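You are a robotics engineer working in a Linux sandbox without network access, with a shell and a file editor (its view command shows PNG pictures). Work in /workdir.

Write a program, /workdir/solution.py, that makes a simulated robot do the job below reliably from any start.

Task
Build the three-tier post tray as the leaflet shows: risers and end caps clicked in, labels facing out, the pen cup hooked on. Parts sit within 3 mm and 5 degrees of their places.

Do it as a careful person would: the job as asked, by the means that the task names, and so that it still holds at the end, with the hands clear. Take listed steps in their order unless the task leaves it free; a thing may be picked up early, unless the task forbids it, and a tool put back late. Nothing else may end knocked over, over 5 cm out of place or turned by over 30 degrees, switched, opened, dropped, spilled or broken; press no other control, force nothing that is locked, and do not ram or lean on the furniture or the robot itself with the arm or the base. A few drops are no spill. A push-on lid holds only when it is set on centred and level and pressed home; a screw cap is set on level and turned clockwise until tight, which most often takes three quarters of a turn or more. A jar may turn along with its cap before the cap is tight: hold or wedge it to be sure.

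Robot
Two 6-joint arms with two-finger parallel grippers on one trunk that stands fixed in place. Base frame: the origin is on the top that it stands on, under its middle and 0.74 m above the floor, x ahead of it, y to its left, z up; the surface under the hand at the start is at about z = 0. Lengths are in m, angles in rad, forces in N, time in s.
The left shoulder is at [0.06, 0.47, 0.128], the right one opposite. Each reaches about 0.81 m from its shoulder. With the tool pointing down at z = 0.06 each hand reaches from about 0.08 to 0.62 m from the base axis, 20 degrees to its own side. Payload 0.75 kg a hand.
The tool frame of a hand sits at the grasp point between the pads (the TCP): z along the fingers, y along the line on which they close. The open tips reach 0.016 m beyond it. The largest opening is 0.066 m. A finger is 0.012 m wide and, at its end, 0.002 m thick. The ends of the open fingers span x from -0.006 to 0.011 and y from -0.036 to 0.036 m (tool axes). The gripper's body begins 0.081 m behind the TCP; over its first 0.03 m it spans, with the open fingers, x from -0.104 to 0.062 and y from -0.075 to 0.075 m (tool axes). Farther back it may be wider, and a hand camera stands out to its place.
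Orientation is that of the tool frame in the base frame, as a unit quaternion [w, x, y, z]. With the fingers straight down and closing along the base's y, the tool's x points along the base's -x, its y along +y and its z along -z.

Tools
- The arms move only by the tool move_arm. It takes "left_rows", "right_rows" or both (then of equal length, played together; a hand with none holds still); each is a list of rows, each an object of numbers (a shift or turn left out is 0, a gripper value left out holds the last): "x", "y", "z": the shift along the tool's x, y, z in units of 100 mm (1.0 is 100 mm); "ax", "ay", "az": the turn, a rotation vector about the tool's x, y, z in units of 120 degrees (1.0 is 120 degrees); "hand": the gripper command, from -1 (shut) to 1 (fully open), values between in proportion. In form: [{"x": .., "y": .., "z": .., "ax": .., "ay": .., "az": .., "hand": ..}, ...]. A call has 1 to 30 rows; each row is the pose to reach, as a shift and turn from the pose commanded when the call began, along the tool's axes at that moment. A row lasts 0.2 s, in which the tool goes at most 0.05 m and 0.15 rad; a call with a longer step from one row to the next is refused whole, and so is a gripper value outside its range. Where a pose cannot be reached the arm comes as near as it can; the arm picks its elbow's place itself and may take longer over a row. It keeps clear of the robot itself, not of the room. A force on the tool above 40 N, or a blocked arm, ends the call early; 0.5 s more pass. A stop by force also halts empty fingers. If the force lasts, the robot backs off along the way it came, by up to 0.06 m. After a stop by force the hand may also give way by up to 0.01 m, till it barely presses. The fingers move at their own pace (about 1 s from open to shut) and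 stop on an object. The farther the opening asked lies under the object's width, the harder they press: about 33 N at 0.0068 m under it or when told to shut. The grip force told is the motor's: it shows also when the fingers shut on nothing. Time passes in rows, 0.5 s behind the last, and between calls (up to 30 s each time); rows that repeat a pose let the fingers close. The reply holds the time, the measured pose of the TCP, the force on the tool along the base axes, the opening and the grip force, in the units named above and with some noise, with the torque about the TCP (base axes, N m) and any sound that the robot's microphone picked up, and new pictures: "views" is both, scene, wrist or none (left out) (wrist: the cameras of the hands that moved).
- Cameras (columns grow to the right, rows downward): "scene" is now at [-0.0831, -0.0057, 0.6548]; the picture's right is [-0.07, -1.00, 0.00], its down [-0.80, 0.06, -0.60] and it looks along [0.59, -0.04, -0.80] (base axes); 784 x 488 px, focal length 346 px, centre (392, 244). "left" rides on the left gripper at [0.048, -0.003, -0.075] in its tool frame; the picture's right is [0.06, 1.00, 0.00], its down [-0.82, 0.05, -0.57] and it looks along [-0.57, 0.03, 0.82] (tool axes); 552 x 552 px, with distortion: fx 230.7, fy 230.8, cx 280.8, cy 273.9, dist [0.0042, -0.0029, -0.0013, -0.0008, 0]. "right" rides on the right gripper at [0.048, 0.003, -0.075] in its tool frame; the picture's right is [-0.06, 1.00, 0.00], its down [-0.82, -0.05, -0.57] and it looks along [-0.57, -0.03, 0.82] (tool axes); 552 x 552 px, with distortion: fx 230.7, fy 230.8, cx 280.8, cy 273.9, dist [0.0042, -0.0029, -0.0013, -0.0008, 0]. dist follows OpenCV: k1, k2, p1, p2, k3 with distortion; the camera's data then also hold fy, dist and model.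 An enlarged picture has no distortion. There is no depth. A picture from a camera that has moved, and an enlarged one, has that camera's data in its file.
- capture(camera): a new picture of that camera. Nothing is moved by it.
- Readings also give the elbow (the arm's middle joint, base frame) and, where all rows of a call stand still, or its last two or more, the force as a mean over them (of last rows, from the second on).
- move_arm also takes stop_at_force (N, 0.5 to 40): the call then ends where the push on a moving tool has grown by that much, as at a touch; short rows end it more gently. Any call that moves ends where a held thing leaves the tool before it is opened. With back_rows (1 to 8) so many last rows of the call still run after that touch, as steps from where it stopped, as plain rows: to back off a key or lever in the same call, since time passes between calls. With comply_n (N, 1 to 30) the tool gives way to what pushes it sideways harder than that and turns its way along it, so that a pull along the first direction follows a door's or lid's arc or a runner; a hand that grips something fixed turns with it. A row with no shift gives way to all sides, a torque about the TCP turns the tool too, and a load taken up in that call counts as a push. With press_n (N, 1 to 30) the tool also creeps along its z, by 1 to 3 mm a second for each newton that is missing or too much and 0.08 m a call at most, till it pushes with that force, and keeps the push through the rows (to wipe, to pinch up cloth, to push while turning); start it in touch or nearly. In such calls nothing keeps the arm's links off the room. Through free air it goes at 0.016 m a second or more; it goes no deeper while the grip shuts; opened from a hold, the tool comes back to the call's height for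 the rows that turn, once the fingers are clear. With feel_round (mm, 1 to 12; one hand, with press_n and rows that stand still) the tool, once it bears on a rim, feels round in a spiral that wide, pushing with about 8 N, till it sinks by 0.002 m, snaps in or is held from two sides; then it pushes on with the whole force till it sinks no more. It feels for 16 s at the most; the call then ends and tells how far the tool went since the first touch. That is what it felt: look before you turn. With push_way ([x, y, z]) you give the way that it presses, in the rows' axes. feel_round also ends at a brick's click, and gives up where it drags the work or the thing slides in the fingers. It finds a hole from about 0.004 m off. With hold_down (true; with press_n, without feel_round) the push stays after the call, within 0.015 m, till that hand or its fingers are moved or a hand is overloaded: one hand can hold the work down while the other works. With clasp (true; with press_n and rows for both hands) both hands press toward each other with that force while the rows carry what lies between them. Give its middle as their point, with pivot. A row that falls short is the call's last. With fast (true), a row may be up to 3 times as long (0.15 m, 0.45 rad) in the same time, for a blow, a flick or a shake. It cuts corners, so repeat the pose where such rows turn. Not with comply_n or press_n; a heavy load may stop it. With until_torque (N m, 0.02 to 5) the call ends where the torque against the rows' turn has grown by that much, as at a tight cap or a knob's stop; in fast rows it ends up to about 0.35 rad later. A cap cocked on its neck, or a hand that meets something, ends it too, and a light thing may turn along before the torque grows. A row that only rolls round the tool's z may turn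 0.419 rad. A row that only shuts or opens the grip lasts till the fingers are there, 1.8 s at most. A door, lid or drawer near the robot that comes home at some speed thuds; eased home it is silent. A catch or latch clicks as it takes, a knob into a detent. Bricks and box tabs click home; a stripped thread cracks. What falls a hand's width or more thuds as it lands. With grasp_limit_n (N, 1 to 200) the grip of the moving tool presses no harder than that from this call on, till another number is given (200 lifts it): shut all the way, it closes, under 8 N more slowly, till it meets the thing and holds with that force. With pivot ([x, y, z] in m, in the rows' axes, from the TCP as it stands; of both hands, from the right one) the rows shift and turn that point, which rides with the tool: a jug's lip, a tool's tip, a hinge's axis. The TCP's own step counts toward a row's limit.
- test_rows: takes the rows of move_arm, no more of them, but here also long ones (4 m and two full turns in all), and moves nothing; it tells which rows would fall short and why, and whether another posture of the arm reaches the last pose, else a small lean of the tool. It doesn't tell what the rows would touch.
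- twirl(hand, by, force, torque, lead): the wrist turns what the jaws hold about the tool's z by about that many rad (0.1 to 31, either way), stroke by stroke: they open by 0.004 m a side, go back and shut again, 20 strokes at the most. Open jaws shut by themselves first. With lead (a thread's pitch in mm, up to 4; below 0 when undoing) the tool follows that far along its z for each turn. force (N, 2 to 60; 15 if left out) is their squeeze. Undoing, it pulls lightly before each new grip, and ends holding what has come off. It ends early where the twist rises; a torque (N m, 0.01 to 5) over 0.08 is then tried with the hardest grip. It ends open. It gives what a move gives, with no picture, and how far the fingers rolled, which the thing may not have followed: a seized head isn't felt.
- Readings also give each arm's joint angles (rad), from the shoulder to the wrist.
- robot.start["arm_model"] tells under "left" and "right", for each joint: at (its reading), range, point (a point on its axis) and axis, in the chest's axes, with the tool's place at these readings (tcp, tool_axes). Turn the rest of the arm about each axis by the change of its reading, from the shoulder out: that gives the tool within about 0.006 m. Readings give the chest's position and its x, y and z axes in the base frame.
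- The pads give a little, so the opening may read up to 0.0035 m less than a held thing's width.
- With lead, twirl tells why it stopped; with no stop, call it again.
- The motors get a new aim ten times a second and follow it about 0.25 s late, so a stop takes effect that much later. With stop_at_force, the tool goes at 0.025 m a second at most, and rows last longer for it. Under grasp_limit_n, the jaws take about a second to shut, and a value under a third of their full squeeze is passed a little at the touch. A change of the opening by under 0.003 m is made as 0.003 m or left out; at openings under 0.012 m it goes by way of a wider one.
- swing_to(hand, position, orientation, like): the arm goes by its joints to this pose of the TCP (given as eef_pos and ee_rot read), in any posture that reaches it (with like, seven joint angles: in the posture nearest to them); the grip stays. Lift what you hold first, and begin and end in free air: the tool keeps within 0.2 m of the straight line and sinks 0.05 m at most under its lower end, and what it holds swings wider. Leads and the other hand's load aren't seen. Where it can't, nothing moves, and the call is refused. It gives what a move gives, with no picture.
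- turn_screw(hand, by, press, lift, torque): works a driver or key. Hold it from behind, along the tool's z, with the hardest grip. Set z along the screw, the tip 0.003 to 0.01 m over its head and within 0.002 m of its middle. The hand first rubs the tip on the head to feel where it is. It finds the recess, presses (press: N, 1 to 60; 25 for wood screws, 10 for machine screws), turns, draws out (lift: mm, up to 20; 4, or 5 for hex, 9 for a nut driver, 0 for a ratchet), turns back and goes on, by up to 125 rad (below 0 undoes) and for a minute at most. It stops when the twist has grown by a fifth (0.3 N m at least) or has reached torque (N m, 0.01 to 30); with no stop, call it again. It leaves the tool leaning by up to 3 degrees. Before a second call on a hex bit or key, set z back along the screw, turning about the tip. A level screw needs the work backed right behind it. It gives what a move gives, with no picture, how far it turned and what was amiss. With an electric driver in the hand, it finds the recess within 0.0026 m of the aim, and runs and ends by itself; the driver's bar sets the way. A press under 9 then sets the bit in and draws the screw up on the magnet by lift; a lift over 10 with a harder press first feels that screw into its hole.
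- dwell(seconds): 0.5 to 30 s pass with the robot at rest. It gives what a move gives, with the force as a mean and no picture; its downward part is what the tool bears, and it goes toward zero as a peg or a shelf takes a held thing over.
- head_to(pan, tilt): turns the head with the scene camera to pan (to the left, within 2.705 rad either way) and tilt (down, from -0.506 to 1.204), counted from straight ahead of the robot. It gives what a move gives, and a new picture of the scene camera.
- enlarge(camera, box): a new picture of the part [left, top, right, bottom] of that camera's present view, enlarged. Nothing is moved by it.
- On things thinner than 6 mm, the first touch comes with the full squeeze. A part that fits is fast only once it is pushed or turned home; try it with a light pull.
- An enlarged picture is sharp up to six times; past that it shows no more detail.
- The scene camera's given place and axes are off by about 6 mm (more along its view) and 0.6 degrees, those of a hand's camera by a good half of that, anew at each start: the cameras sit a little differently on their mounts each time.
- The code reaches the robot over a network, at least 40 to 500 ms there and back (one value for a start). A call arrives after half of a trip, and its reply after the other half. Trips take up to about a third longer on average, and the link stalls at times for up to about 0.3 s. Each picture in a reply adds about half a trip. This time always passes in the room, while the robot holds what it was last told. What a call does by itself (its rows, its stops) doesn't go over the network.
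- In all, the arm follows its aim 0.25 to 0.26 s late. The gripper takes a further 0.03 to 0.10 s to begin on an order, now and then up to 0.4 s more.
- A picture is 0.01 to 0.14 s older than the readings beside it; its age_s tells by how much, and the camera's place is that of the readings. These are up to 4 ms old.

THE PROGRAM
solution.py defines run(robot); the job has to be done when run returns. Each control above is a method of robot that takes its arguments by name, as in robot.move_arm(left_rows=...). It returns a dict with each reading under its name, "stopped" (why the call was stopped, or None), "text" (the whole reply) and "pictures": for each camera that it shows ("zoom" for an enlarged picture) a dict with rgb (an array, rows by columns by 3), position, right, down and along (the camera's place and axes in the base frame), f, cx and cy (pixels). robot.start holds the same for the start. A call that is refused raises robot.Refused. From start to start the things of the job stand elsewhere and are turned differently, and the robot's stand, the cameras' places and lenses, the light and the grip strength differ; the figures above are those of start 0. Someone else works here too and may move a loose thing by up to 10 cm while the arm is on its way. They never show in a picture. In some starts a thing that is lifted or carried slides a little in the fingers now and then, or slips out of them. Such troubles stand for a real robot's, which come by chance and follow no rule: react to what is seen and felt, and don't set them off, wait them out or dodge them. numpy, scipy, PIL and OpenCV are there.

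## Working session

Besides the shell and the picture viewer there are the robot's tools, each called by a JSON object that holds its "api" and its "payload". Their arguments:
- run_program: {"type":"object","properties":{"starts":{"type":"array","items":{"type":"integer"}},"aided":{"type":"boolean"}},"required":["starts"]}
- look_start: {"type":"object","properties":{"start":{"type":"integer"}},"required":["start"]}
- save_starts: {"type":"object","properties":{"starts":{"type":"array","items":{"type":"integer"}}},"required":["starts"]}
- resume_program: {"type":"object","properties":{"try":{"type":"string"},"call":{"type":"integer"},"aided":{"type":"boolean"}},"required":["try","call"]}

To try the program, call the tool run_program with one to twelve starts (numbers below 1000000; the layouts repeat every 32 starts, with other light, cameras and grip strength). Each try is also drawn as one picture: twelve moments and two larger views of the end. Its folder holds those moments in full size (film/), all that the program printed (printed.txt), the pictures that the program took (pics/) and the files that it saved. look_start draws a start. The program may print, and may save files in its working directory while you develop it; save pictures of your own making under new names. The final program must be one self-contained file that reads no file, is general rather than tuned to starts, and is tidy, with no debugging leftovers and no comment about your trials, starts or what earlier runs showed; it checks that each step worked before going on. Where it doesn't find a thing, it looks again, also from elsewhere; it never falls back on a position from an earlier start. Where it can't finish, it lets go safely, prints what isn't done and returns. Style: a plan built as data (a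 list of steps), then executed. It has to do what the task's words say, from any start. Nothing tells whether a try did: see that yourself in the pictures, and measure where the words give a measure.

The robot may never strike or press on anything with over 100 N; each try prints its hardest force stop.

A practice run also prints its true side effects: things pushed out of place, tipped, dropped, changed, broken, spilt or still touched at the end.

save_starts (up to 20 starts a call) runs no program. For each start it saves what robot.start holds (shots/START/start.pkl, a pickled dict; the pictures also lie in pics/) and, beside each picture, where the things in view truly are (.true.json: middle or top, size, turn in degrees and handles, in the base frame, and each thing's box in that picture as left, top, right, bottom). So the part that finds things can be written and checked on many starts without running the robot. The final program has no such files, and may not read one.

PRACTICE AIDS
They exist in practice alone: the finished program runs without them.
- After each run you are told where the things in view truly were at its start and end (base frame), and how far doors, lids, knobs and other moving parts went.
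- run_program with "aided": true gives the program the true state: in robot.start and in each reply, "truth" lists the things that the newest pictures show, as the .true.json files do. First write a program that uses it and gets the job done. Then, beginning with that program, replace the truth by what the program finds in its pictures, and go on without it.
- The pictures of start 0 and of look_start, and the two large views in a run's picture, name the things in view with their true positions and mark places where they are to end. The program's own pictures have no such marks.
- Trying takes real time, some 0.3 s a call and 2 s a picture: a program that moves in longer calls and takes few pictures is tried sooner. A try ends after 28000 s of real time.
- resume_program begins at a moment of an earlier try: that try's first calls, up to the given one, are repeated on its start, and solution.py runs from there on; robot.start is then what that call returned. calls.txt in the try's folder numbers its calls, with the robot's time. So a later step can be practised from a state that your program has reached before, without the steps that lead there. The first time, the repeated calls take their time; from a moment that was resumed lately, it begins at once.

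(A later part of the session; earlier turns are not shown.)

```bash
cd /workdir; cat src/a_geom.py src/b_shapes.py src/d_parts.py
```

```text
import math
from dataclasses import dataclass

import cv2
import numpy as np
from scipy import ndimage
from scipy.linalg import block_diag
from scipy.optimize import least_squares
from scipy.spatial.transform import Rotation

MM = 0.001
DEG = math.pi / 180
UP = np.array([0.0, 0.0, 1.0])


# ---------------------------------------------------------------- poses

def rot(vector):
    return cv2.Rodrigues(np.asarray(vector, float))[0]


def rotvec(matrix):
    return Rotation.from_matrix(matrix[:3, :3]).as_rotvec()


def pose(turn=None, origin=(0, 0, 0)):
    result = np.eye(4)
    if turn is not None:
        result[:3, :3] = turn
    result[:3, 3] = origin
    return result


def shift(x=0.0, y=0.0, z=0.0):
    return pose(None, (x, y, z))


def spin(axis, angle):
    result = np.eye(4)
    a, b = (axis + 1) % 3, (axis + 2) % 3
    result[a, a] = result[b, b] = math.cos(angle)
    result[b, a] = math.sin(angle)
    result[a, b] = -result[b, a]
    return result


def rx(angle):
    return spin(0, angle)


def ry(angle):
    return spin(1, angle)


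def rz(angle):
    return spin(2, angle)


def place(x=0.0, y=0.0, z=0.0, turn=0.0):
    """A level pose from mm and degrees."""
    return shift(x * MM, y * MM, z * MM) @ rz(turn * DEG)


def inv(frame):
    back = frame[:3, :3].T
    return pose(back, -back @ frame[:3, 3])


def apply(frame, points):
    return np.asarray(points, float) @ frame[:3, :3].T + frame[:3, 3]


def twist(frame):
    return np.concatenate([frame[:3, 3], rotvec(frame)])


def untwist(vector):
    return pose(rot(vector[3:]), vector[:3])


def heading(frame):
    return math.atan2(frame[1, 0], frame[0, 0])


def lean(frame):
    return math.acos(np.clip(frame[2, 2], -1, 1))


def wrap(angle):
    return (angle + math.pi) % (2 * math.pi) - math.pi


def norm(vector):
    return float(np.linalg.norm(vector))


def unit(vector):
    return np.asarray(vector, float) / max(norm(vector), 1e-12)


def blend(first, second, part):
    turn = rotvec(first[:3, :3].T @ second[:3, :3])
    return pose(first[:3, :3] @ rot(turn * part), first[:3, 3] + (second[:3, 3] - first[:3, 3]) * part)


# ---------------------------------------------------------------- shapes

TABLE_RGB = (190, 190, 180)
BLACK, BLUE, ORANGE = (62, 62, 60), (45, 85, 140), (180, 85, 20)
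WOOD, STEEL, GREY, WHITE = (160, 120, 70), (140, 135, 120), (100, 102, 98), (200, 200, 190)
HOLE, SOOT = (12, 12, 12), (40, 40, 38)
LABEL_RGB = {"green": (40, 110, 45), "yellow": (190, 150, 30), "red": (165, 45, 40)}


def lattice(low, high, gap):
    steps = [np.linspace(a, b, math.ceil((b - a) / gap) + 1) for a, b in zip(low, high)]
    return np.stack(np.meshgrid(*steps), -1).reshape(-1, len(steps))


class Shape:
    """Boxes and upright cones in a part's own frame, given in mm, with their edges."""

    def __init__(self):
        self.boxes, self.cones = [], []

    def box(self, x, y, z, rgb, side=0.6, trim=0.0):
        """side: brightness of upright faces; trim: how far the upright corners are rounded."""
        self.boxes.append((*np.sort([x, y, z]).ravel() * MM, *rgb, side, trim * MM))
        return self

    def cone(self, x, y, z, radii, rgb, side=0.6):
        self.cones.append((*np.array([x, y, *z, *radii]) * MM, *rgb, side))
        return self

    def done(self):
        boxes = np.array(self.boxes, float).reshape(-1, 11)
        self.cones = np.array(self.cones, float).reshape(-1, 10)
        self.low, self.high = boxes[:, 0:6:2], boxes[:, 1:6:2]
        self.rgb = np.vstack([boxes[:, 6:9], self.cones[:, 6:9]])
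        self.side = np.concatenate([boxes[:, 9], self.cones[:, 9]])
        lines = []
        for index, (low, high) in enumerate(zip(self.low, self.high)):
            trim = boxes[index, 10]
            for axis in range(2 if trim else 3):
                others = [k for k in range(3) if k != axis]
                for a in (low[others[0]], high[others[0]]):
                    for b in (low[others[1]], high[others[1]]):
                        ends = np.array([low + trim, high - trim])
                        ends[:, others] = a, b
                        lines.append((*ends.ravel(), index))
        self.lines = np.array(lines).reshape(-1, 7)
        reach = np.maximum(self.cones[:, 4], self.cones[:, 5])[:, None]
        self.solid_low = np.vstack([self.low, np.hstack([self.cones[:, :2] - reach, self.cones[:, 2:3]])])
        self.solid_high = np.vstack([self.high, np.hstack([self.cones[:, :2] + reach, self.cones[:, 3:4]])])
        self.least, self.most = self.solid_low.min(0), self.solid_high.max(0)
        self.corners = np.array([[x, y, z] for x in (self.least[0], self.most[0])
                                 for y in (self.least[1], self.most[1]) for z in (self.least[2], self.most[2])])
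        self.middle = (self.least + self.most) / 2
        dots = np.vstack([lattice(low, high, 0.012) for low, high in zip(self.solid_low, self.solid_high)])
        self.dots = dots[np.unique(np.rint(dots / 0.008), axis=0, return_index=True)[1]]
        return self

    def distance(self, points):
        """From each point to the nearest solid; below zero inside it."""
        out = np.maximum(self.solid_low - points[:, None], points[:, None] - self.solid_high)
        return (np.linalg.norm(np.maximum(out, 0), axis=2) + np.minimum(out.max(2), 0)).min(1)

    def edges(self, eye, gap):
        """Points, tangents and solid numbers on all edges and outlines as seen from eye, gap (rad) apart."""
        lines = [self.lines]
        points, tangents, owners = [], [], []
        for k, (x, y, z0, z1, r0, r1) in enumerate(self.cones[:, :6]):
            index = len(self.low) + k
            away = math.hypot(eye[0] - x, eye[1] - y)
            ratio = (r0 + (r1 - r0) * (eye[2] - z0) / (z1 - z0)) / max(away, 1e-6)
            if abs(ratio) < 1 and z1 - z0 > MM:
                for sign in (-1, 1):
                    angle = math.atan2(eye[1] - y, eye[0] - x) + sign * math.acos(ratio)
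                    c, s = math.cos(angle), math.sin(angle)
                    lines.append([[x + r0 * c, y + r0 * s, z0, x + r1 * c, y + r1 * s, z1, index]])
            for z, radius in ((z0, r0), (z1, r1))[int(z1 - z0 < 0.2 * MM):]:
                count = int(np.clip(2 * math.pi * radius / (gap * math.hypot(away, eye[2] - z)), 6, 90))
                angle = np.arange(count) * 2 * math.pi / count
                c, s = np.cos(angle), np.sin(angle)
                points.append(np.stack([x + radius * c, y + radius * s, z + 0 * c], 1))
                tangents.append(np.stack([-s, c, 0 * c], 1))
                owners.append(np.full(count, index))
        lines = np.vstack(lines)
        if len(lines):
            first, second = lines[:, :3] - eye, lines[:, 3:6] - eye
            near, far = np.linalg.norm(first, axis=1), np.linalg.norm(second, axis=1)
            span = np.arccos(np.clip((first * second).sum(1) / (near * far), -1, 1))
            counts = np.minimum(span / gap + 0.5, 150).astype(int)
            which = np.repeat(np.arange(len(lines)), counts)
            part = (np.arange(len(which)) - np.repeat(np.cumsum(counts) - counts, counts) + 0.5) / counts[which]
            part = part * near[which] / (part * near[which] + (1 - part) * far[which])
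            run = (second - first)[which]
            points.append(lines[which, :3] + part[:, None] * run)
            tangents.append(run / np.linalg.norm(run, axis=1)[:, None])
            owners.append(lines[which, 6].astype(int))
        return np.vstack(points), np.vstack(tangents), np.concatenate(owners)

    def cast(self, eye, rays):
        """Depth, solid number and surface normal of the first hit of each ray."""
        rays = np.where(np.abs(rays) < 1e-9, 1e-9, rays)
        count = len(rays)
        rows = np.arange(count)
        depth, owner, normal = np.full(count, np.inf), np.zeros(count, int), np.zeros((count, 3))
        if len(self.low):
            a, b = (self.low - eye) / rays[:, None], (self.high - eye) / rays[:, None]
            enter, leave = np.minimum(a, b), np.maximum(a, b)
            hit = np.maximum(np.maximum(enter[..., 0], enter[..., 1]), enter[..., 2])
            out = np.minimum(np.minimum(leave[..., 0], leave[..., 1]), leave[..., 2])
            hit[(hit > out) | (hit < 0)] = np.inf
            owner = hit.argmin(1)
            depth = hit[rows, owner]
            axis = enter[rows, owner].argmax(1)
            normal[rows, axis] = -np.sign(rays[rows, axis])
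        if len(self.cones):
            x, y, z0, z1, r0, r1 = self.cones[:, :6].T
            dx, dy, dz = rays.T[:, :, None]
            ox, oy, slope = eye[0] - x, eye[1] - y, (r1 - r0) / (z1 - z0)
            radius = r0 + slope * (eye[2] - z0)
            a = dx * dx + dy * dy - (slope * dz) ** 2 + 1e-15
            b = ox * dx + oy * dy - radius * slope * dz
            root = b * b - a * (ox * ox + oy * oy - radius * radius)
            wall = (-b - np.sqrt(np.maximum(root, 0))) / a
            height = eye[2] + wall * dz
            wall[(root < 0) | (height < z0) | (height > z1) | (wall < 0)] = np.inf
            lid = (np.where(dz < 0, z1, z0) - eye[2]) / dz
            lid[((ox + lid * dx) ** 2 + (oy + lid * dy) ** 2 > np.where(dz < 0, r1, r0) ** 2) | (lid < 0)] = np.inf
            best = np.minimum(wall, lid).argmin(1)
            wall, lid = wall[rows, best], lid[rows, best]
            at = np.nonzero(np.minimum(wall, lid) < depth)[0]
            best, flat = best[at], (lid < wall)[at]
            depth[at], owner[at] = np.minimum(wall, lid)[at], len(self.low) + best
            outward = eye[:2] + depth[at, None] * rays[at, :2] - self.cones[best, :2]
            outward /= np.linalg.norm(outward, axis=1)[:, None] + 1e-12
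            faces = np.column_stack([outward, -slope[best]]) / np.hypot(1, slope[best])[:, None]
            faces[flat] = -np.sign(rays[at[flat], 2:]) * UP
            normal[at] = faces
        return depth, owner, normal


# ---------------------------------------------------------------- the parts of the kit

BOSSES = ((122, -62), (122, 62), (-122, 62), (-122, -62))
TRAY_HEIGHT, RISER_LENGTH, PEG_LENGTH, FOOT_HEIGHT, RACK_HEIGHT = 32, 56, 11, 3, 16
RACK_HOLES = [(x, 112.5 - 45 * k) for x in (24, -24) for k in range(6)]
STAND_SLOTS, GUIDES = (-15.5, 15.5), (-37, 37)


def tray_shape(rgb, foot=0, guides=()):
    """Origin under the middle of the floor; the low front wall is at -y."""
    shape = Shape().box((-113, 113), (-80, 80), (0, 3), np.array(rgb) * 0.9, 0.67)
    shape.box((-113, 113), (-80, -77), (3, 22), rgb).box((-113, 113), (77, 80), (3, TRAY_HEIGHT), rgb)
    for side in (-1, 1):
        shape.box((side * 110, side * 113), (-77, 77), (3, TRAY_HEIGHT), rgb)
    for x, y in BOSSES:
        shape.cone(x, y, (-foot, TRAY_HEIGHT), (10, 10), rgb)
        shape.cone(x, y, (TRAY_HEIGHT, TRAY_HEIGHT + 0.02), (4.6, 4.6), HOLE)
    for x in guides:
        for side in (-1, 1):
            shape.box((x + side * 3.5, x + side * 5), (71, 77), (3, TRAY_HEIGHT), rgb)
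            shape.box((x + side * 3.5, x + side * 5), (-77, -71), (3, 22), rgb)
    return shape.done()


def peg(shape, root, way, rgb):
    neck, tip = root + way * (PEG_LENGTH - 3), root + way * PEG_LENGTH
    shape.cone(0, 0, (root, neck)[::way], (3.9, 3.9), rgb)
    return shape.cone(0, 0, (neck, tip)[::way], (3.9, 1.9)[::way], rgb)


def riser_shape():
    """Origin in the middle, axis along z."""
    half = RISER_LENGTH / 2
    return peg(peg(Shape().cone(0, 0, (-half, half), (8, 8), STEEL), half, 1, STEEL), -half, -1, STEEL).done()


def cap_shape():
    """Origin where the peg leaves the head."""
    shape = Shape().cone(0, 0, (0, 10.5), (10, 10), SOOT).cone(0, 0, (10.5, 15.5), (10, 7), SOOT)
    return peg(shape, 0, -1, SOOT).done()


def label_shape(rgb):
    """Origin under the middle of its slot; the text is at -y."""
    shape = Shape().box((-27, 27), (-4, 4), (13, 28), rgb)
    return shape.box((-27, 27), (-4, -2), (0, 13), rgb).box((-27, 27), (2, 4), (0, 13), rgb).done()


def divider_shape():
    return Shape().box((-1.5, 1.5), (-76, 76), (0, 44), WHITE, 0.55).done()


def cup_shape():
    """Origin under the middle of its body; the hook is at -x."""
    shape = Shape().box((-19.3, 19.3), (-23.5, 23.5), (0, 2), HOLE)
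    for a in (-1, 1):
        shape.box((a * 19.3, a * 21.3), (-23, 23), (0, 70), GREY, trim=0.1)
        shape.box((-19, 19), (a * 23.5, a * 25.5), (0, 70), GREY, trim=0.1)
        for b in (-1, 1):
            shape.cone(a * 19.2, b * 23.4, (0, 69.9), (2.1, 2.1), GREY)
    shape.box((-30.3, -21.3), (-18, 18), (67.4, 70), GREY)
    return shape.box((-30.3, -27.3), (-18, 18), (51.5, 70), GREY).done()


def rack_shape():
    return Shape().box((-40, 40), (-130, 130), (0, RACK_HEIGHT), WOOD).done()


def stand_shape():
    """Origin between the two slots for the dividers."""
    shape = Shape().box((-59.4, 25.6), (-130, 130), (0, 5), WOOD).box((-48.3, -44.9), (-125, 125), (5, 28.5), WOOD)
    for x in STAND_SLOTS:
        for side in (-1, 1):
            shape.box((x + side * 1.8, x + side * 5.9), (-60, 60), (5, 18.4), WOOD)
    return shape.done()


@dataclass
class Kind:
    """How a kind of part is held and fitted. Lengths in mm.

    holds: grasp point, heading of the closing line less 90 degrees, width, and how much worse the hold is.
    turns: motions that map the part on itself. keys: points that have to meet their seat, within slack (x, y).
    entry: the way from first touch to home. push: force (N) through the grip.
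    """

    name: str
    holds: list
    turns: list
    keys: list
    slack: tuple
    entry: float
    push: float
    tilt: float = 0.0


SPINS = [rz(k * 15 * DEG) for k in range(24)]
TRAY = Kind("tray", [((0, -78.5, 17), 0, 3, 0), ((0, 78.5, 23), 0, 3, 0), ((-111.5, 0, 23), 90, 3, 0.4),
                     ((111.5, 0, 23), 90, 3, 0.4)], [rz(0)], [(x, y, 0) for x, y in BOSSES], (1.3, 1.3), PEG_LENGTH, 5)
RISER = Kind("riser", [((0, 0, 16), 0, 16, 0)], SPINS + [turn @ rx(math.pi) for turn in SPINS],
             [(0, 0, -RISER_LENGTH / 2 - PEG_LENGTH)], (0.9, 0.9), PEG_LENGTH, 13, 0.5)
CAP = Kind("cap", [((0, 0, 6), 0, 20, 0)], SPINS, [(0, 0, -PEG_LENGTH)], (0.9, 0.9), PEG_LENGTH, 13, 0.4)
LABEL = Kind("label", [((0, 0, 21), 0, 8, 0), ((0, 0, 19), 90, 54, 1.5)], [rz(0)], [(-27, 0, 0), (27, 0, 0)],
             (1.5, 0.7), 13, 13, 0.2)
DIVIDER = Kind("divider", [((0, 0, 35), 90, 3, 0)], [rz(0), rz(math.pi)], [(0, -76, 0), (0, 76, 0)], (1.2, 0.8), 29, 5)
CUP = Kind("cup", [((0, 0, 58), 0, 51, 0), ((20.3, 0, 62), 90, 2, 0.3), ((0, -24.5, 62), 0, 2, 0.4),
                   ((0, 24.5, 62), 0, 2, 0.4)], [rz(0)], [(-29, -18, 51.5), (-29, 18, 51.5)], (0.9, 1.5), 16, 0)


class Part(Frame):
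    def __init__(self, name, kind, shape):
        super().__init__(name, np.eye(4), None, shape, kind is RISER)
        self.kind = kind
```

```bash
cd /workdir; cat src/c_vision.py
```

```text
# ---------------------------------------------------------------- fitting shapes to pictures

class Frame:
    """A pose that rides on a parent frame (None: the table). With a shape, it is a thing that shows."""

    def __init__(self, name, local, parent=None, shape=None, shiny=False):
        self.name, self.local, self.parent, self.shape, self.shiny = name, local, parent, shape, shiny

    @property
    def world(self):
        return self.local if self.parent is None else self.parent.world @ self.local

    def put(self, world, parent=None):
        self.parent = parent
        self.local = world if parent is None else inv(parent.world) @ world

    def rides(self, other):
        return self is other or (self.parent is not None and self.parent.rides(other))


class View:
    """An undistorted picture, the frame of its camera, and the pixels that the robot itself covers."""

    def __init__(self, picture, camera):
        self.camera, self.rgb = camera, np.ascontiguousarray(picture["rgb"])
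        self.f = float(picture["f"])
        self.centre = np.array([picture["cx"] - 0.5, picture["cy"] - 0.5])
        self.size = np.array(self.rgb.shape[1::-1])
        if picture.get("dist") is not None:
            lens = np.array([[self.f, 0, self.centre[0]], [0, picture["fy"], self.centre[1]], [0, 0, 1]])
            plain = np.array([[self.f, 0, self.centre[0]], [0, self.f, self.centre[1]], [0, 0, 1]])
            maps = cv2.initUndistortRectifyMap(lens, np.array(picture["dist"], float), None, plain,
                                               tuple(self.size), cv2.CV_32FC1)
            self.rgb = cv2.remap(self.rgb, *maps, cv2.INTER_CUBIC, borderMode=cv2.BORDER_REPLICATE)
        self.covered = np.zeros(self.rgb.shape[:2], np.uint8)
        self.blurred = {}

    def tones(self, blur):
        if blur not in self.blurred:
            self.blurred[blur] = cv2.GaussianBlur(self.rgb.astype(np.float32), (0, 0), blur)
        return self.blurred[blur]

    def pixels(self, points):
        local = apply(inv(self.camera.world), points)
        depth = local[..., 2:]
        return local[..., :2] / np.maximum(depth, 1e-4) * self.f + self.centre, depth[..., 0]

    def rays(self, pixels):
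        flat = (np.asarray(pixels, float) - self.centre) / self.f
        return np.concatenate([flat, np.ones_like(flat[..., :1])], -1) @ self.camera.world[:3, :3].T

    def on_level(self, pixels, height):
        eye, rays = self.camera.world[:3, 3], self.rays(pixels)
        return eye + rays * ((height - eye[2]) / rays[..., 2:])

    def clear(self, pixels, margin=2):
        inside = ((pixels >= margin) & (pixels < self.size - 1 - margin)).all(-1)
        whole = np.clip(np.rint(pixels), 0, self.size - 1).astype(int)
        return inside & (self.covered[whole[..., 1], whole[..., 0]] == 0)

    def sample(self, image, pixels):
        pixels = np.asarray(pixels, np.float32)
        grid = pixels.reshape(len(pixels), -1, 2)
        values = cv2.remap(image, grid[..., 0], grid[..., 1], cv2.INTER_LINEAR, borderMode=cv2.BORDER_REPLICATE)
        return values.reshape(pixels.shape[:-1] + image.shape[2:])

    def bounds(self, thing):
        pixels, depth = self.pixels(apply(thing.world, thing.shape.corners))
        if depth.max() < 0.01:
            return np.full(2, -2.0), np.full(2, -1.0)
        if depth.min() < 0.01:
            return np.zeros(2), self.size * 1.0
        return pixels.min(0), pixels.max(0)

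    def shows(self, thing):
        low, high = self.bounds(thing)
        return bool((high > 0).all() and (low < self.size).all())

    def render(self, things, pixels):
        """Thing number (-1: none), solid number, depth and expected colour at these pixels."""
        eye, rays = self.camera.world[:3, 3], self.rays(pixels)
        count = len(pixels)
        which, solid, depth = np.full(count, -1), np.zeros(count, int), np.full(count, np.inf)
        colour = np.tile(np.array(TABLE_RGB, float), (count, 1))
        for number, thing in enumerate(things):
            low, high = self.bounds(thing)
            at = np.nonzero(((pixels >= low) & (pixels <= high)).all(1))[0]
            if len(at):
                world = thing.world
                hit, owner, normal = thing.shape.cast(apply(inv(world), eye), rays[at] @ world[:3, :3])
                nearer = hit < depth[at]
                at, owner = at[nearer], owner[nearer]
                which[at], solid[at], depth[at] = number, owner, hit[nearer]
                side = thing.shape.side[owner]
                light = side + (1 - side) * np.clip(normal[nearer] @ world[2, :3], -0.3, 1)
                colour[at] = thing.shape.rgb[owner] * light[:, None]
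        return which, solid, depth, colour


def tone(rgb):
    return np.sqrt(np.maximum(rgb, 0) + 8)


class Edges:
    """The edges that some things should show in a view, each with the colour steps found across it."""

    STEPS = 15

    def __init__(self, view, things, wanted, scale):
        self.view, self.things, self.scale = view, [t for t in things if view.shows(t)], scale
        self.count = 0
        camera = view.camera.world
        eye = camera[:3, 3]
        found = []
        for number, thing in enumerate(self.things):
            if thing in wanted:
                world = thing.world
                points, tangents, solids = thing.shape.edges(apply(inv(world), eye), (3.5 + 1.2 * scale) / view.f)
                found.append((points, apply(world, points), tangents @ world[:3, :3].T, solids,
                              np.full(len(points), number)))
        if not found:
            return
        local, points, tangents, solids, owners = (np.concatenate(part) for part in zip(*found))
        pixels, depth = view.pixels(points)
        along = view.pixels(points + tangents * 1e-4)[0] - pixels
        along /= np.linalg.norm(along, axis=1)[:, None] + 1e-12
        across = along[:, ::-1] * (1, -1)
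        probe = 0.2 + 0.7 * scale
        keep = np.nonzero((depth > 0.02) & view.clear(pixels + across * 2 * probe) &
                          view.clear(pixels - across * 2 * probe))[0]
        if not len(keep):
            return
        offsets = np.array([-0.1, 0.1, -probe, probe])[:, None, None]
        which, solid, hit, colour = view.render(self.things, (pixels[keep] + offsets * across[keep]).reshape(-1, 2))
        which, solid, hit = which.reshape(4, -1), solid.reshape(4, -1), hit.reshape(4, -1)
        colour = tone(colour).reshape(4, -1, 3)
        step = colour[3] - colour[2]
        contrast = np.linalg.norm(step, axis=1)
        shiny = np.array([t.shiny for t in self.things] + [False])[which[2:]].any(0)
        mine = which == owners[keep]
        seen = (hit[:2] > depth[keep] * (1 - 2 / view.f) - 0.3 * MM).all(0)
        seen &= (mine[:2] & (solid[:2] == solids[keep])).any(0) & mine[2:].any(0)
        seen &= (((colour[1] - colour[0]) * step).sum(1) > 0.6 * contrast) & (contrast > 0.9)
        seen &= (mine[2:] | (hit[2:] > depth[keep] - 4 * MM)).all(0)
        keep = keep[seen]
        self.count = len(keep)
        if not self.count:
            return
        self.local, self.owners, self.solids = local[keep], owners[keep], solids[keep]
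        self.pixels, self.across = pixels[keep], across[keep]
        self.outline = (which[0] != which[1])[seen]
        self.spots = np.arange(-self.STEPS, self.STEPS + 1) * scale * 0.4
        image = view.tones(round(0.3 + 0.45 * scale, 2))
        strip = self.pixels[:, None] + self.spots[:, None] * self.across[:, None]
        values = sum(view.sample(image, strip + k * (1 + 0.4 * scale) * along[keep][:, None]) for k in (-1, 0, 1)) / 3
        middle = values[:, self.STEPS - 5:self.STEPS + 6].mean(1, keepdims=True)
        values = values ** 2 / (2 * middle.clip(1))
        slopes = np.zeros_like(values)
        slopes[:, 1:-1] = (values[:, 2:] - values[:, :-2]) / tone(middle)
        way = (step / (contrast[:, None] + 1e-9))[seen]
        ahead = np.einsum("nsc,nc->ns", slopes, way)
        whole = np.linalg.norm(slopes, axis=2)
        answer = np.where(shiny[seen, None], whole * 0.6, ahead * np.clip(ahead / (whole + 1e-9), 0, 1) ** 2)
        left, middle, right = answer[:, :-2], answer[:, 1:-1], answer[:, 2:]
        peak = (middle > left) & (middle >= right) & view.clear(strip[:, 1:-1], 0)
        peak[:, [0, -1]] = False
        expected = np.where(shiny, 2.0, contrast)[seen, None]
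        self.strength = np.where(peak, np.clip((middle - 0.25) / (0.4 * expected), 0, 1), 0)
        self.places = self.spots[1:-1] + 0.2 * scale * (left - right) / np.minimum(left - 2 * middle + right, -1e-9) * peak
        self.trust = np.clip(expected[:, 0] / 5, 0.25, 1) * np.where(self.outline, 1, 0.6)

    def points(self):
        worlds = np.array([t.world for t in self.things])[self.owners]
        return np.einsum("nij,nj->ni", worlds[:, :3, :3], self.local) + worlds[:, :3, 3]

    def match(self, spread):
        """How far each edge lies from the steps near it, and how well it is matched (0 to 1)."""
        points = self.points()
        pixels, depth = self.view.pixels(points)
        gaps = self.places - ((pixels - self.pixels) * self.across).sum(1)[:, None]
        weights = self.strength * np.exp(-0.5 * (gaps / spread) ** 2)
        total = weights.sum(1)
        return points, pixels, depth, (weights * gaps).sum(1) / (total + 1e-9), weights.max(1)

    def equations(self, spread):
        """For each thing, the normal equations of its small motion against the camera, in the table's axes."""
        points, pixels, depth, gap, quality = self.match(spread)
        slant = -((pixels - self.view.centre) * self.across).sum(1) / self.view.f
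        push = np.column_stack([self.across, slant]) @ self.view.camera.world[:3, :3].T * (self.view.f / depth[:, None])
        rows = np.hstack([push, np.cross(points, push)])
        weight = self.trust * quality / (quality + 0.15) * np.minimum(self.strength.max(1) * 2, 1) / self.scale ** 2
        for number in np.unique(self.owners):
            mine = self.owners == number
            weighted = rows[mine].T * weight[mine]
            matrix = weighted @ rows[mine]
            soften = np.linalg.inv(np.eye(6) + matrix * doubt(0.12, 0.12, 0, 0) ** 2)
            yield self.things[number], soften @ matrix, soften @ weighted @ gap[mine]

    def support(self, thing):
        """Weighted number of a thing's edge points that should show, and of those that do."""
        if not self.count or thing not in self.things:
            return 0.0, 0.0
        mine = self.owners == self.things.index(thing)
        quality = self.match(1.0 * self.scale)[4]
        return float(self.trust[mine].sum()), float((self.trust * quality)[mine].sum())


class World:
    """All frames, with the joint covariance of their small errors along and about their own axes."""

    def __init__(self):
        self.frames, self.spread, self.edges = [], np.zeros((0, 0)), []

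    @property
    def things(self):
        return [frame for frame in self.frames if frame.shape]

    def add(self, frame, unsure, axes=None):
        self.frames.append(frame)
        self.spread = np.pad(self.spread, (0, 6))
        self.loosen(frame, unsure, axes)
        return frame

    def slot(self, frame):
        first = 6 * self.frames.index(frame)
        return slice(first, first + 6)

    def loosen(self, frame, unsure, axes=None):
        """Adds doubt, given in the axes of a pose or else in those of the table."""
        turn = np.kron(np.eye(2), frame.world[:3, :3].T @ (np.eye(3) if axes is None else axes[:3, :3]))
        at = self.slot(frame)
        self.spread[at, at] += turn * unsure ** 2 @ turn.T

    def put(self, frame, where, parent, unsure, axes=None):
        frame.put(where, parent)
        self.spread[self.slot(frame)] = self.spread[:, self.slot(frame)] = 0
        self.loosen(frame, unsure, axes)

    def saved(self):
        return [(frame.local, frame.parent) for frame in self.frames], self.spread.copy()

    def restore(self, saved):
        for frame, state in zip(self.frames, saved[0]):
            frame.local, frame.parent = state
        self.spread = saved[1].copy()

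    def lever(self, frame):
        """How the errors of all frames move this one."""
        rows = np.zeros((6, len(self.spread)))
        while frame is not None:
            world, part = frame.world, rows[:, self.slot(frame)]
            part[:3, :3] = part[3:, 3:] = world[:3, :3]
            part[:3, 3:] = np.cross(world[:3, 3], world[:3, :3].T).T
            frame = frame.parent
        return rows

    def unsure(self, thing, other):
        """Largest standard deviation of a corner of the thing as seen from the other frame."""
        lever = self.lever(thing) - self.lever(other)
        spread = lever @ self.spread @ lever.T
        rows = np.array([np.hstack([np.eye(3), np.cross(corner, np.eye(3))])
                         for corner in apply(thing.world, thing.shape.corners)])
        return math.sqrt(max(np.einsum("kij,jl,kil->ki", rows, spread, rows).max(), 0))

    def fit(self, views, wanted, coarsest, scenery=None):
        """Moves the frames until the edges of the wanted things lie on the colour steps in the views."""
        starts, size = [frame.local for frame in self.frames], len(self.spread)
        drift, spread, scenery = np.zeros(size), self.spread, scenery or self.things
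        for scale in np.geomspace(max(coarsest, 1), 1, 2 + round(math.log(max(coarsest, 1), 2))):
            self.edges = [edges for edges in (Edges(view, scenery, wanted, scale) for view in views) if edges.count]
            if not self.edges:
                break
            levers = {frame: self.lever(frame) for frame in [*wanted, *(view.camera for view in views)]}
            for width in (2.5, 1.7, 1.2, 0.9, 0.8):
                parts = [(levers[thing] - levers[edges.view.camera], matrix, pull)
                         for edges in self.edges for thing, matrix, pull in edges.equations(width * scale)]
                lever = np.vstack([part[0] for part in parts])
                matrix, pull = block_diag(*(part[1] for part in parts)), np.concatenate([part[2] for part in parts])
                cross = self.spread @ lever.T
                gain = np.linalg.solve(np.eye(len(pull)) + lever @ cross @ matrix, cross.T).T
                drift = gain @ (pull + matrix @ (lever @ drift))
                for frame, start, part in zip(self.frames, starts, drift.reshape(-1, 6)):
                    frame.local = start @ untwist(part) if part.any() else start
            spread = self.spread - gain @ matrix @ cross.T
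        self.spread = (spread + spread.T) / 2

    def support(self, *things):
        """After a fit: how many edge points of these things should show, and the share of them that does."""
        due, met = np.sum([(0, 0)] + [edges.support(thing) for edges in self.edges for thing in things], axis=0)
        return float(due), float(met / max(due, 1e-9))


def doubt(level, height, tilt, turn):
    """Standard deviations in mm and degrees as a six-vector."""
    return np.array([level * MM, level * MM, height * MM, tilt * DEG, tilt * DEG, turn * DEG])


def camera_pose(picture):
    axes = np.column_stack([picture["right"], picture["down"], picture["along"]])
    u, _, v = np.linalg.svd(axes)
    return pose(u @ v, picture["position"])
```

```bash
cd /workdir; cat src/e_arm.py
```

```text
# ---------------------------------------------------------------- arms

LINKS = (((0, 0, 0), 2), ((0, 0, 0), 1), ((0.0596, 0, 0.3), 1), ((0, 0, 0.3), 2), ((0, 0, 0), 1), ((0, 0, 0), 2))
TOOL = shift(0, 0, 0.1997)
LOWEST = np.array([-2.0, -1.2, 0.25, -1.9, 0.3, -2.85])
HIGHEST = np.array([2.0, 1.17, 2.7, 1.9, 2.12, 2.85])
WIDEST = 0.066


def chain(foot, joints):
    """The frames of the six links."""
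    frames = []
    for (offset, axis), angle in zip(LINKS, joints):
        link = spin(axis, angle)
        link[:3, 3] = offset
        foot = foot @ link
        frames.append(foot)
    return frames


def jacobian(foot, joints):
    frames = chain(foot, joints)
    axes = np.array([frame[:3, axis] for frame, (_, axis) in zip(frames, LINKS)])
    levers = (frames[-1] @ TOOL)[:3, 3] - np.array([frame[:3, 3] for frame in frames])
    return np.vstack([np.cross(axes, levers).T, axes.T])


def solve(wrist):
    """Joint angles, elbow up, that give the last link this pose over the foot; None out of reach."""
    x, y, z = wrist[:3, 3]
    upper, fore, crook = math.hypot(0.0596, 0.3), 0.3, math.atan2(0.0596, 0.3)
    cosine = (x * x + y * y + z * z - upper ** 2 - fore ** 2) / (2 * upper * fore)
    if abs(cosine) > 1:
        return None
    bend, waist = math.acos(cosine), math.atan2(y, x)
    shoulder = math.atan2(math.hypot(x, y), z) - math.atan2(fore * math.sin(bend), upper + fore * cosine) - crook
    rest = (spin(2, waist) @ spin(1, shoulder + bend + crook))[:3, :3].T @ wrist[:3, :3]
    return np.array([waist, shoulder, bend + crook, math.atan2(rest[1, 2], rest[0, 2]),
                     math.acos(np.clip(rest[2, 2], -1, 1)), math.atan2(rest[2, 1], -rest[2, 0])])


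FINGER_LINES = np.array([[[-15.2, 3.45, -18.1], [-2.8, 0, 16.7]], [[-2.8, 0, 16.7], [5.2, 0, 16.7]],
                         [[5.95, 3.0, 19.1], [13.4, 16.5, -15.4]]]) * MM
FINGER_HULL = np.array([[5.2, 0, 16.7], [5.2, 2, 16.7], [-2.8, 0, 16.7], [-29, 6.5, -50], [-16, 6, -69], [24, 5, -44],
                        [26, 23, -43], [19, 26, -58], [17, 26, -69], [15, 18, -20]]) * MM
FINGER_CUTS = np.array([[-69, -17, 18, 6, 26], [-46, -28, 26, 5, 23], [-17, -15, 14, 2, 16], [16.5, -3, 5.2, 0, 2]]) * MM
FINGER_DOTS = np.array([(x, y, z) for z in np.array([16.5, 11, 6, 0, -6, -12, -18, -26, -35, -46, -58, -69]) * MM
                        for cut in [[np.interp(z, FINGER_CUTS[:, 0], column) for column in FINGER_CUTS.T[1:]]]
                        for x in np.linspace(*cut[:2], 3 if z > 0.008 else 5) for y in cut[2:]])
PALM_BOXES = np.array([[[-104, -28, -125], [62, 28, -81]], [[-30, -75, -115], [30, 75, -81]],
                       [[36, -24, -95], [64, 24, -64]]]) * MM
PALM_DOTS = np.vstack([lattice(low + 0.012, high - 0.012, 0.022) for low, high in PALM_BOXES])
LIMBS = ((0, (0, 0, -0.09), (0, 0, 0), 0.07), (1, (0, 0, 0), (0, 0, 0.29), 0.05), (2, (0, 0, 0), (0, 0, 0.15), 0.05),
         (3, (0, 0, -0.12), (0, 0, 0), 0.045), (5, (0, 0, 0.03), (0, 0, 0.07), 0.05))
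STIFFNESS = np.array([43.0, 200.0, 210.0, 15.0, 66.0, 10.0])
PLAY = np.array([0.005, 0.009, 0.007, 0.003, 0.003, 0.004])
PARKED = np.array([0.0, -0.6, 1.75, 0.0, 1.9, 0.0])


def strain(joints):
    """How awkward a posture is."""
    margin = np.minimum(joints - LOWEST, HIGHEST - joints)
    return ((0.45 / (joints[2] - 0.19)) ** 2 + (0.3 / joints[4]) ** 2 + ((0.05 / margin) ** 2).sum() +
            0.15 * joints[3] ** 2 + 0.03 * joints[5] ** 2)


def fingers(points, opening):
    return [points * (1, side, 1) + (0, side * opening / 2, 0) for side in (-1, 1)]


class Stopped(Exception):
    """A step went wrong and has to be begun anew."""


class Arm:
    """One arm: its readings, where its links truly are, and its moves."""

    def __init__(self, robot, world, side):
        self.robot, self.world, self.side = robot, world, side
        sign = 1 if side == "right" else -1
        self.signs = np.array([sign, 1, 1, sign, 1, sign])
        self.mount = shift(*np.add(robot.start["chest position"], (0.06, -sign * 0.47, 0)))
        self.joints, self.links, self.held = np.zeros(6), [], None
        self.foot = frame = world.add(Frame(side + " foot", self.mount), doubt(1.5, 1.5, 0.1, 0.1))
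        for (offset, axis), unsure in zip(LINKS, (0.015, 0.012, 0.012, 0.03, 0.03, 0.04)):
            frame = Frame(side + " link", shift(*offset), frame)
            self.links.append(world.add(frame, np.eye(6)[3 + axis] * unsure, frame.world))
        self.hand = world.add(Frame(side + " hand", TOOL, frame), doubt(1.5, 1.5, 0.4, 0.4))
        self.read(robot.start)
        self.lens = inv(self.nominal(self.joints)) @ camera_pose(robot.start["pictures"][side])
        self.camera = world.add(Frame(side + " camera", self.lens, self.hand), np.zeros(6))
        self.aim, self.trim, self.anchored = self.joints, np.array([0, -0.012, -0.008, 0, 0, 0]), False

    def nominal(self, joints):
        return chain(self.mount, joints)[-1] @ TOOL

    @property
    def offsets(self):
        """True joint angles less the readings."""
        angles = [math.atan2(link.local[(axis + 2) % 3, (axis + 1) % 3], link.local[(axis + 1) % 3, (axis + 1) % 3])
                  for link, (_, axis) in zip(self.links, LINKS)]
        return wrap(angles - self.joints)

    def read(self, reply):
        joints = np.delete(reply[self.side + "_joint angles"], 2) * self.signs
        w, x, y, z = reply[self.side + "_ee_rot"]
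        tool = self.nominal(joints)
        miss = np.concatenate([reply[self.side + "_eef_pos"] - tool[:3, 3],
                               rotvec(Rotation.from_quat([x, y, z, w]).as_matrix() @ tool[:3, :3].T)])
        weight = np.repeat([5, 0.6], 3)
        rows = jacobian(self.mount, joints) * weight[:, None]
        joints = joints + np.linalg.solve(rows.T @ rows + np.eye(6), rows.T @ (miss * weight))
        travel = min(norm(joints - self.joints), 0.5)
        for link, (_, axis), change, slack in zip(self.links, LINKS, joints - self.joints, (1, 1, 1, 2, 2, 2)):
            link.local = link.local @ spin(axis, change)
            if travel > 0.002:
                self.world.loosen(link, np.eye(6)[3 + axis] * slack * (0.001 + 0.004 * travel ** 0.5), link.world)
        self.joints, self.opening = joints, reply[self.side + "_opening"]
        self.force, self.squeeze = np.array(reply[self.side + "_force"]), reply[self.side + "_grip_force"]

    def reacher(self, spare=0.0):
        """A function that gives the readings at which the hand truly has a pose, or None out of the joints' range."""
        foot, hand, offsets = inv(self.foot.local), inv(self.hand.local), self.offsets

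        def reach(tool):
            joints = solve(foot @ tool @ hand)
            if joints is None:
                return None
            joints -= offsets
            return joints if (joints > LOWEST - spare).all() and (joints < HIGHEST + spare).all() else None

        return reach

    def reach(self, tool):
        joints = self.reacher(0.04)(tool)
        if joints is None:
            raise Stopped(f"the {self.side} arm cannot reach that far")
        return joints

    def balls(self, joints, opening):
        """The hand's true pose at these readings, and centres and radii of balls that fill the arm."""
        frames = chain(self.foot.local, joints + self.offsets)
        tool = frames[-1] @ self.hand.local
        parts = [(apply(tool, np.vstack(fingers(FINGER_DOTS, opening))), 0.0), (apply(tool, PALM_DOTS), 0.018)]
        parts += [(apply(frames[link], np.linspace(a, b, 2 + int(norm(np.subtract(a, b)) / 0.04))), radius)
                  for link, a, b, radius in LIMBS[1:]]
        return tool, np.vstack([p for p, _ in parts]), np.concatenate([np.full(len(p), r) for p, r in parts])

    def cover(self, view):
        """Marks the pixels that this arm may hide."""
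        hand, own = self.hand.world, view.camera is self.camera
        hulls = [apply(hand, hull) for hull in fingers(FINGER_HULL, self.opening)]
        if own:
            hulls.append(apply(hand, [[x, y, z] for x, z in ((-0.02, -0.069), (0, -0.085)) for y in (-0.2, 0.2)]))
        else:
            hulls += [apply(hand, lattice(low, high, 1)) for low, high in PALM_BOXES]
            ball = np.array([unit(way) for way in lattice((-1, -1, -1), (1, 1, 1), 1)])
            hulls += [np.vstack([apply(self.links[link].world, end + ball * radius) for end in (a, b)])
                      for link, a, b, radius in LIMBS]
            hulls.append(apply(self.foot.world, ball * (0.11, 0.11, 0.03) - (0, 0, 0.1)))
        mask = np.zeros_like(view.covered)
        for hull in hulls:
            pixels, depth = view.pixels(hull)
            if own or depth.min() > 0.02:
                cv2.fillConvexPoly(mask, cv2.convexHull(np.rint(np.clip(pixels, -2e4, 2e4)).astype(np.int32)), 1)
        width = 2 * int(1 + view.f * (0.0065 if own else 0.004)) + 1
        view.covered |= cv2.dilate(mask, np.ones((width, width), np.uint8))

    def find_fingers(self, view):
        """Sets the camera's place on the hand by the outline of the open fingers; tells how well that matched."""
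        points, tangents = [], []
        for side, lines in zip((-1, 1), fingers(FINGER_LINES, self.opening)):
            for (a, b), count in zip(lines, (14, 7, 14)):
                points.append(a + np.linspace(0.12, 0.88, count)[:, None] * (b - a))
                tangents.append(np.tile((b - a) * side, (count, 1)))
        points, tangents = np.vstack(points), np.vstack(tangents)

        def placed(change):
            return shift(*change[:3]) @ self.lens @ pose(rot(change[3:]))

        def pixels(change, places=points):
            local = apply(inv(placed(change)), places)
            return local[..., :2] / local[..., 2:] * view.f + view.centre

        change, grey = np.zeros(6), view.tones(0.7).mean(2)
        along = pixels(change, points + tangents * 0.001) - pixels(change)
        across = (along / np.linalg.norm(along, axis=1)[:, None])[:, ::-1] * (1, -1)
        for step, count in ((2, 6), (0.7, 3)):
            tries = lattice(*(np.full(3, k * count * step * MM) for k in (-1, 1)), step * MM * 1.001)
            at = pixels(change, points - tries[:, None])
            rise = view.sample(tone(grey), at + across * step * 2) - view.sample(tone(grey), at - across * step * 2)
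            change[:3] += tries[np.clip(rise, -1, 3).sum(1).argmax()]
        for width in (3, 2, 1.5):
            spots = np.arange(-width, width + 0.01, 0.1)[:, None]
            strip = pixels(change)[:, None] + across[:, None] * spots
            rise = view.sample(grey, strip + across[:, None] / 2) - view.sample(grey, strip - across[:, None] / 2)
            found, weight = strip[np.arange(len(strip)), rise.argmax(1)], np.clip(rise.max(1) / 15, 0, 1)
            change = least_squares(lambda x: np.concatenate([
                np.arcsinh(((pixels(x) - found) * across).sum(1) * weight / 0.3), x[:3] / 0.004, x[3:] / 0.005]),
                change, x_scale=0.001).x
        match = np.mean((np.abs(((pixels(change) - found) * across).sum(1)) < 0.6) & (weight > 0.5))
        return match, placed(change)

    def rows(self, aims):
        """Joint aims through the given ones, close enough to each other for one row each."""
        result, last = [], self.aim
        for aim in aims:
            ways = [self.nominal(joints) for joints in np.linspace(last, aim, 7)]
            steps = np.array([twist(inv(a) @ b) for a, b in zip(ways, ways[1:])])
            longest = max(np.linalg.norm(steps[:, :3], axis=1).max() / 0.042,
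                          np.linalg.norm(steps[:, 3:], axis=1).max() / 0.135)
            result += list(np.linspace(last, aim, 2 + int(6 * longest))[1:])
            last = aim
        return result

    def call(self, name, **arguments):
        reply = getattr(self.robot, name)(**arguments)
        self.read(reply)
        return reply

    def anchor(self):
        """Makes the commanded pose known again. Rows are given from it, and a stop changes it."""
        tool = self.nominal(self.joints + self.trim)
        x, y, z, w = Rotation.from_matrix(tool[:3, :3]).as_quat()
        self.aim, self.anchored = self.joints + self.trim, True
        try:
            self.call("swing_to", hand=self.side, position=tool[:3, 3].tolist(), orientation=[w, x, y, z],
                      like=np.insert(self.joints * self.signs, 2, 0).tolist())
        except self.robot.Refused:
            self.aim = self.joints

    def play(self, aims, opening=None, **options):
        """Runs through joint aims; returns the text of the replies."""
        aims, text = self.rows(aims), ""
        for first in range(0, len(aims), 30):
            start, rows = inv(self.nominal(self.aim)), []
            for aim in aims[first:first + 30]:
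                step = twist(start @ self.nominal(aim)) / np.repeat([0.1, 120 * DEG], 3)
                rows.append(dict(zip(("x", "y", "z", "ax", "ay", "az"), step.tolist())))
                if opening is not None:
                    rows[-1]["hand"] = float(np.clip(2 * opening / WIDEST - 1, -1, 1))
            reply = self.call("move_arm", **{self.side + "_rows": rows}, **options)
            self.aim, text = aim, text + reply["text"]
            if reply["stopped"]:
                self.aim, self.anchored = self.joints, False
                raise Stopped(f"the {self.side} arm stopped: {reply['stopped']}")
        return text

    def follow(self, path, opening=None, learn=0.8):
        """Runs through joint readings, aiming past each joint's play, and learns from where the arm comes to rest."""
        aims, way = [], np.clip((self.aim - self.joints - self.trim) / PLAY, -1, 1)
        for last, joints in zip([self.joints, *path], path):
            moves = np.abs(joints - last) > 0.2 * PLAY
            way = np.where(moves, np.sign(joints - last), way * 0.5)
            aims.append(joints + self.trim + way * PLAY)
        text = self.play(aims + aims[-1:], opening)
        self.trim = np.clip(self.trim + learn * (path[-1] - self.joints), -0.05, 0.05)
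        return text

    def line(self, tool, gap=0.012):
        """Joint readings along the straight way to a true pose of the hand."""
        start = self.hand.world
        count = 1 + int(norm(tool[:3, 3] - start[:3, 3]) / gap)
        return [self.reach(blend(start, tool, (k + 1) / count)) for k in range(count)]

    def move(self, tool, opening=None, learn=0.6, gap=0.012):
        return self.follow(self.line(tool, gap), opening, learn)

    def grip(self, opening):
        self.play([self.aim] * 3, opening)

    def loaded(self, joints, force, point=None):
        """The aim at which the arm, held at these readings, presses with this force at a point."""
        lever = np.zeros(3) if point is None else point - self.hand.world[:3, 3]
        torques = jacobian(self.mount, joints).T @ np.concatenate([force, np.cross(lever, force)])
        return joints + self.trim + torques / STIFFNESS
```

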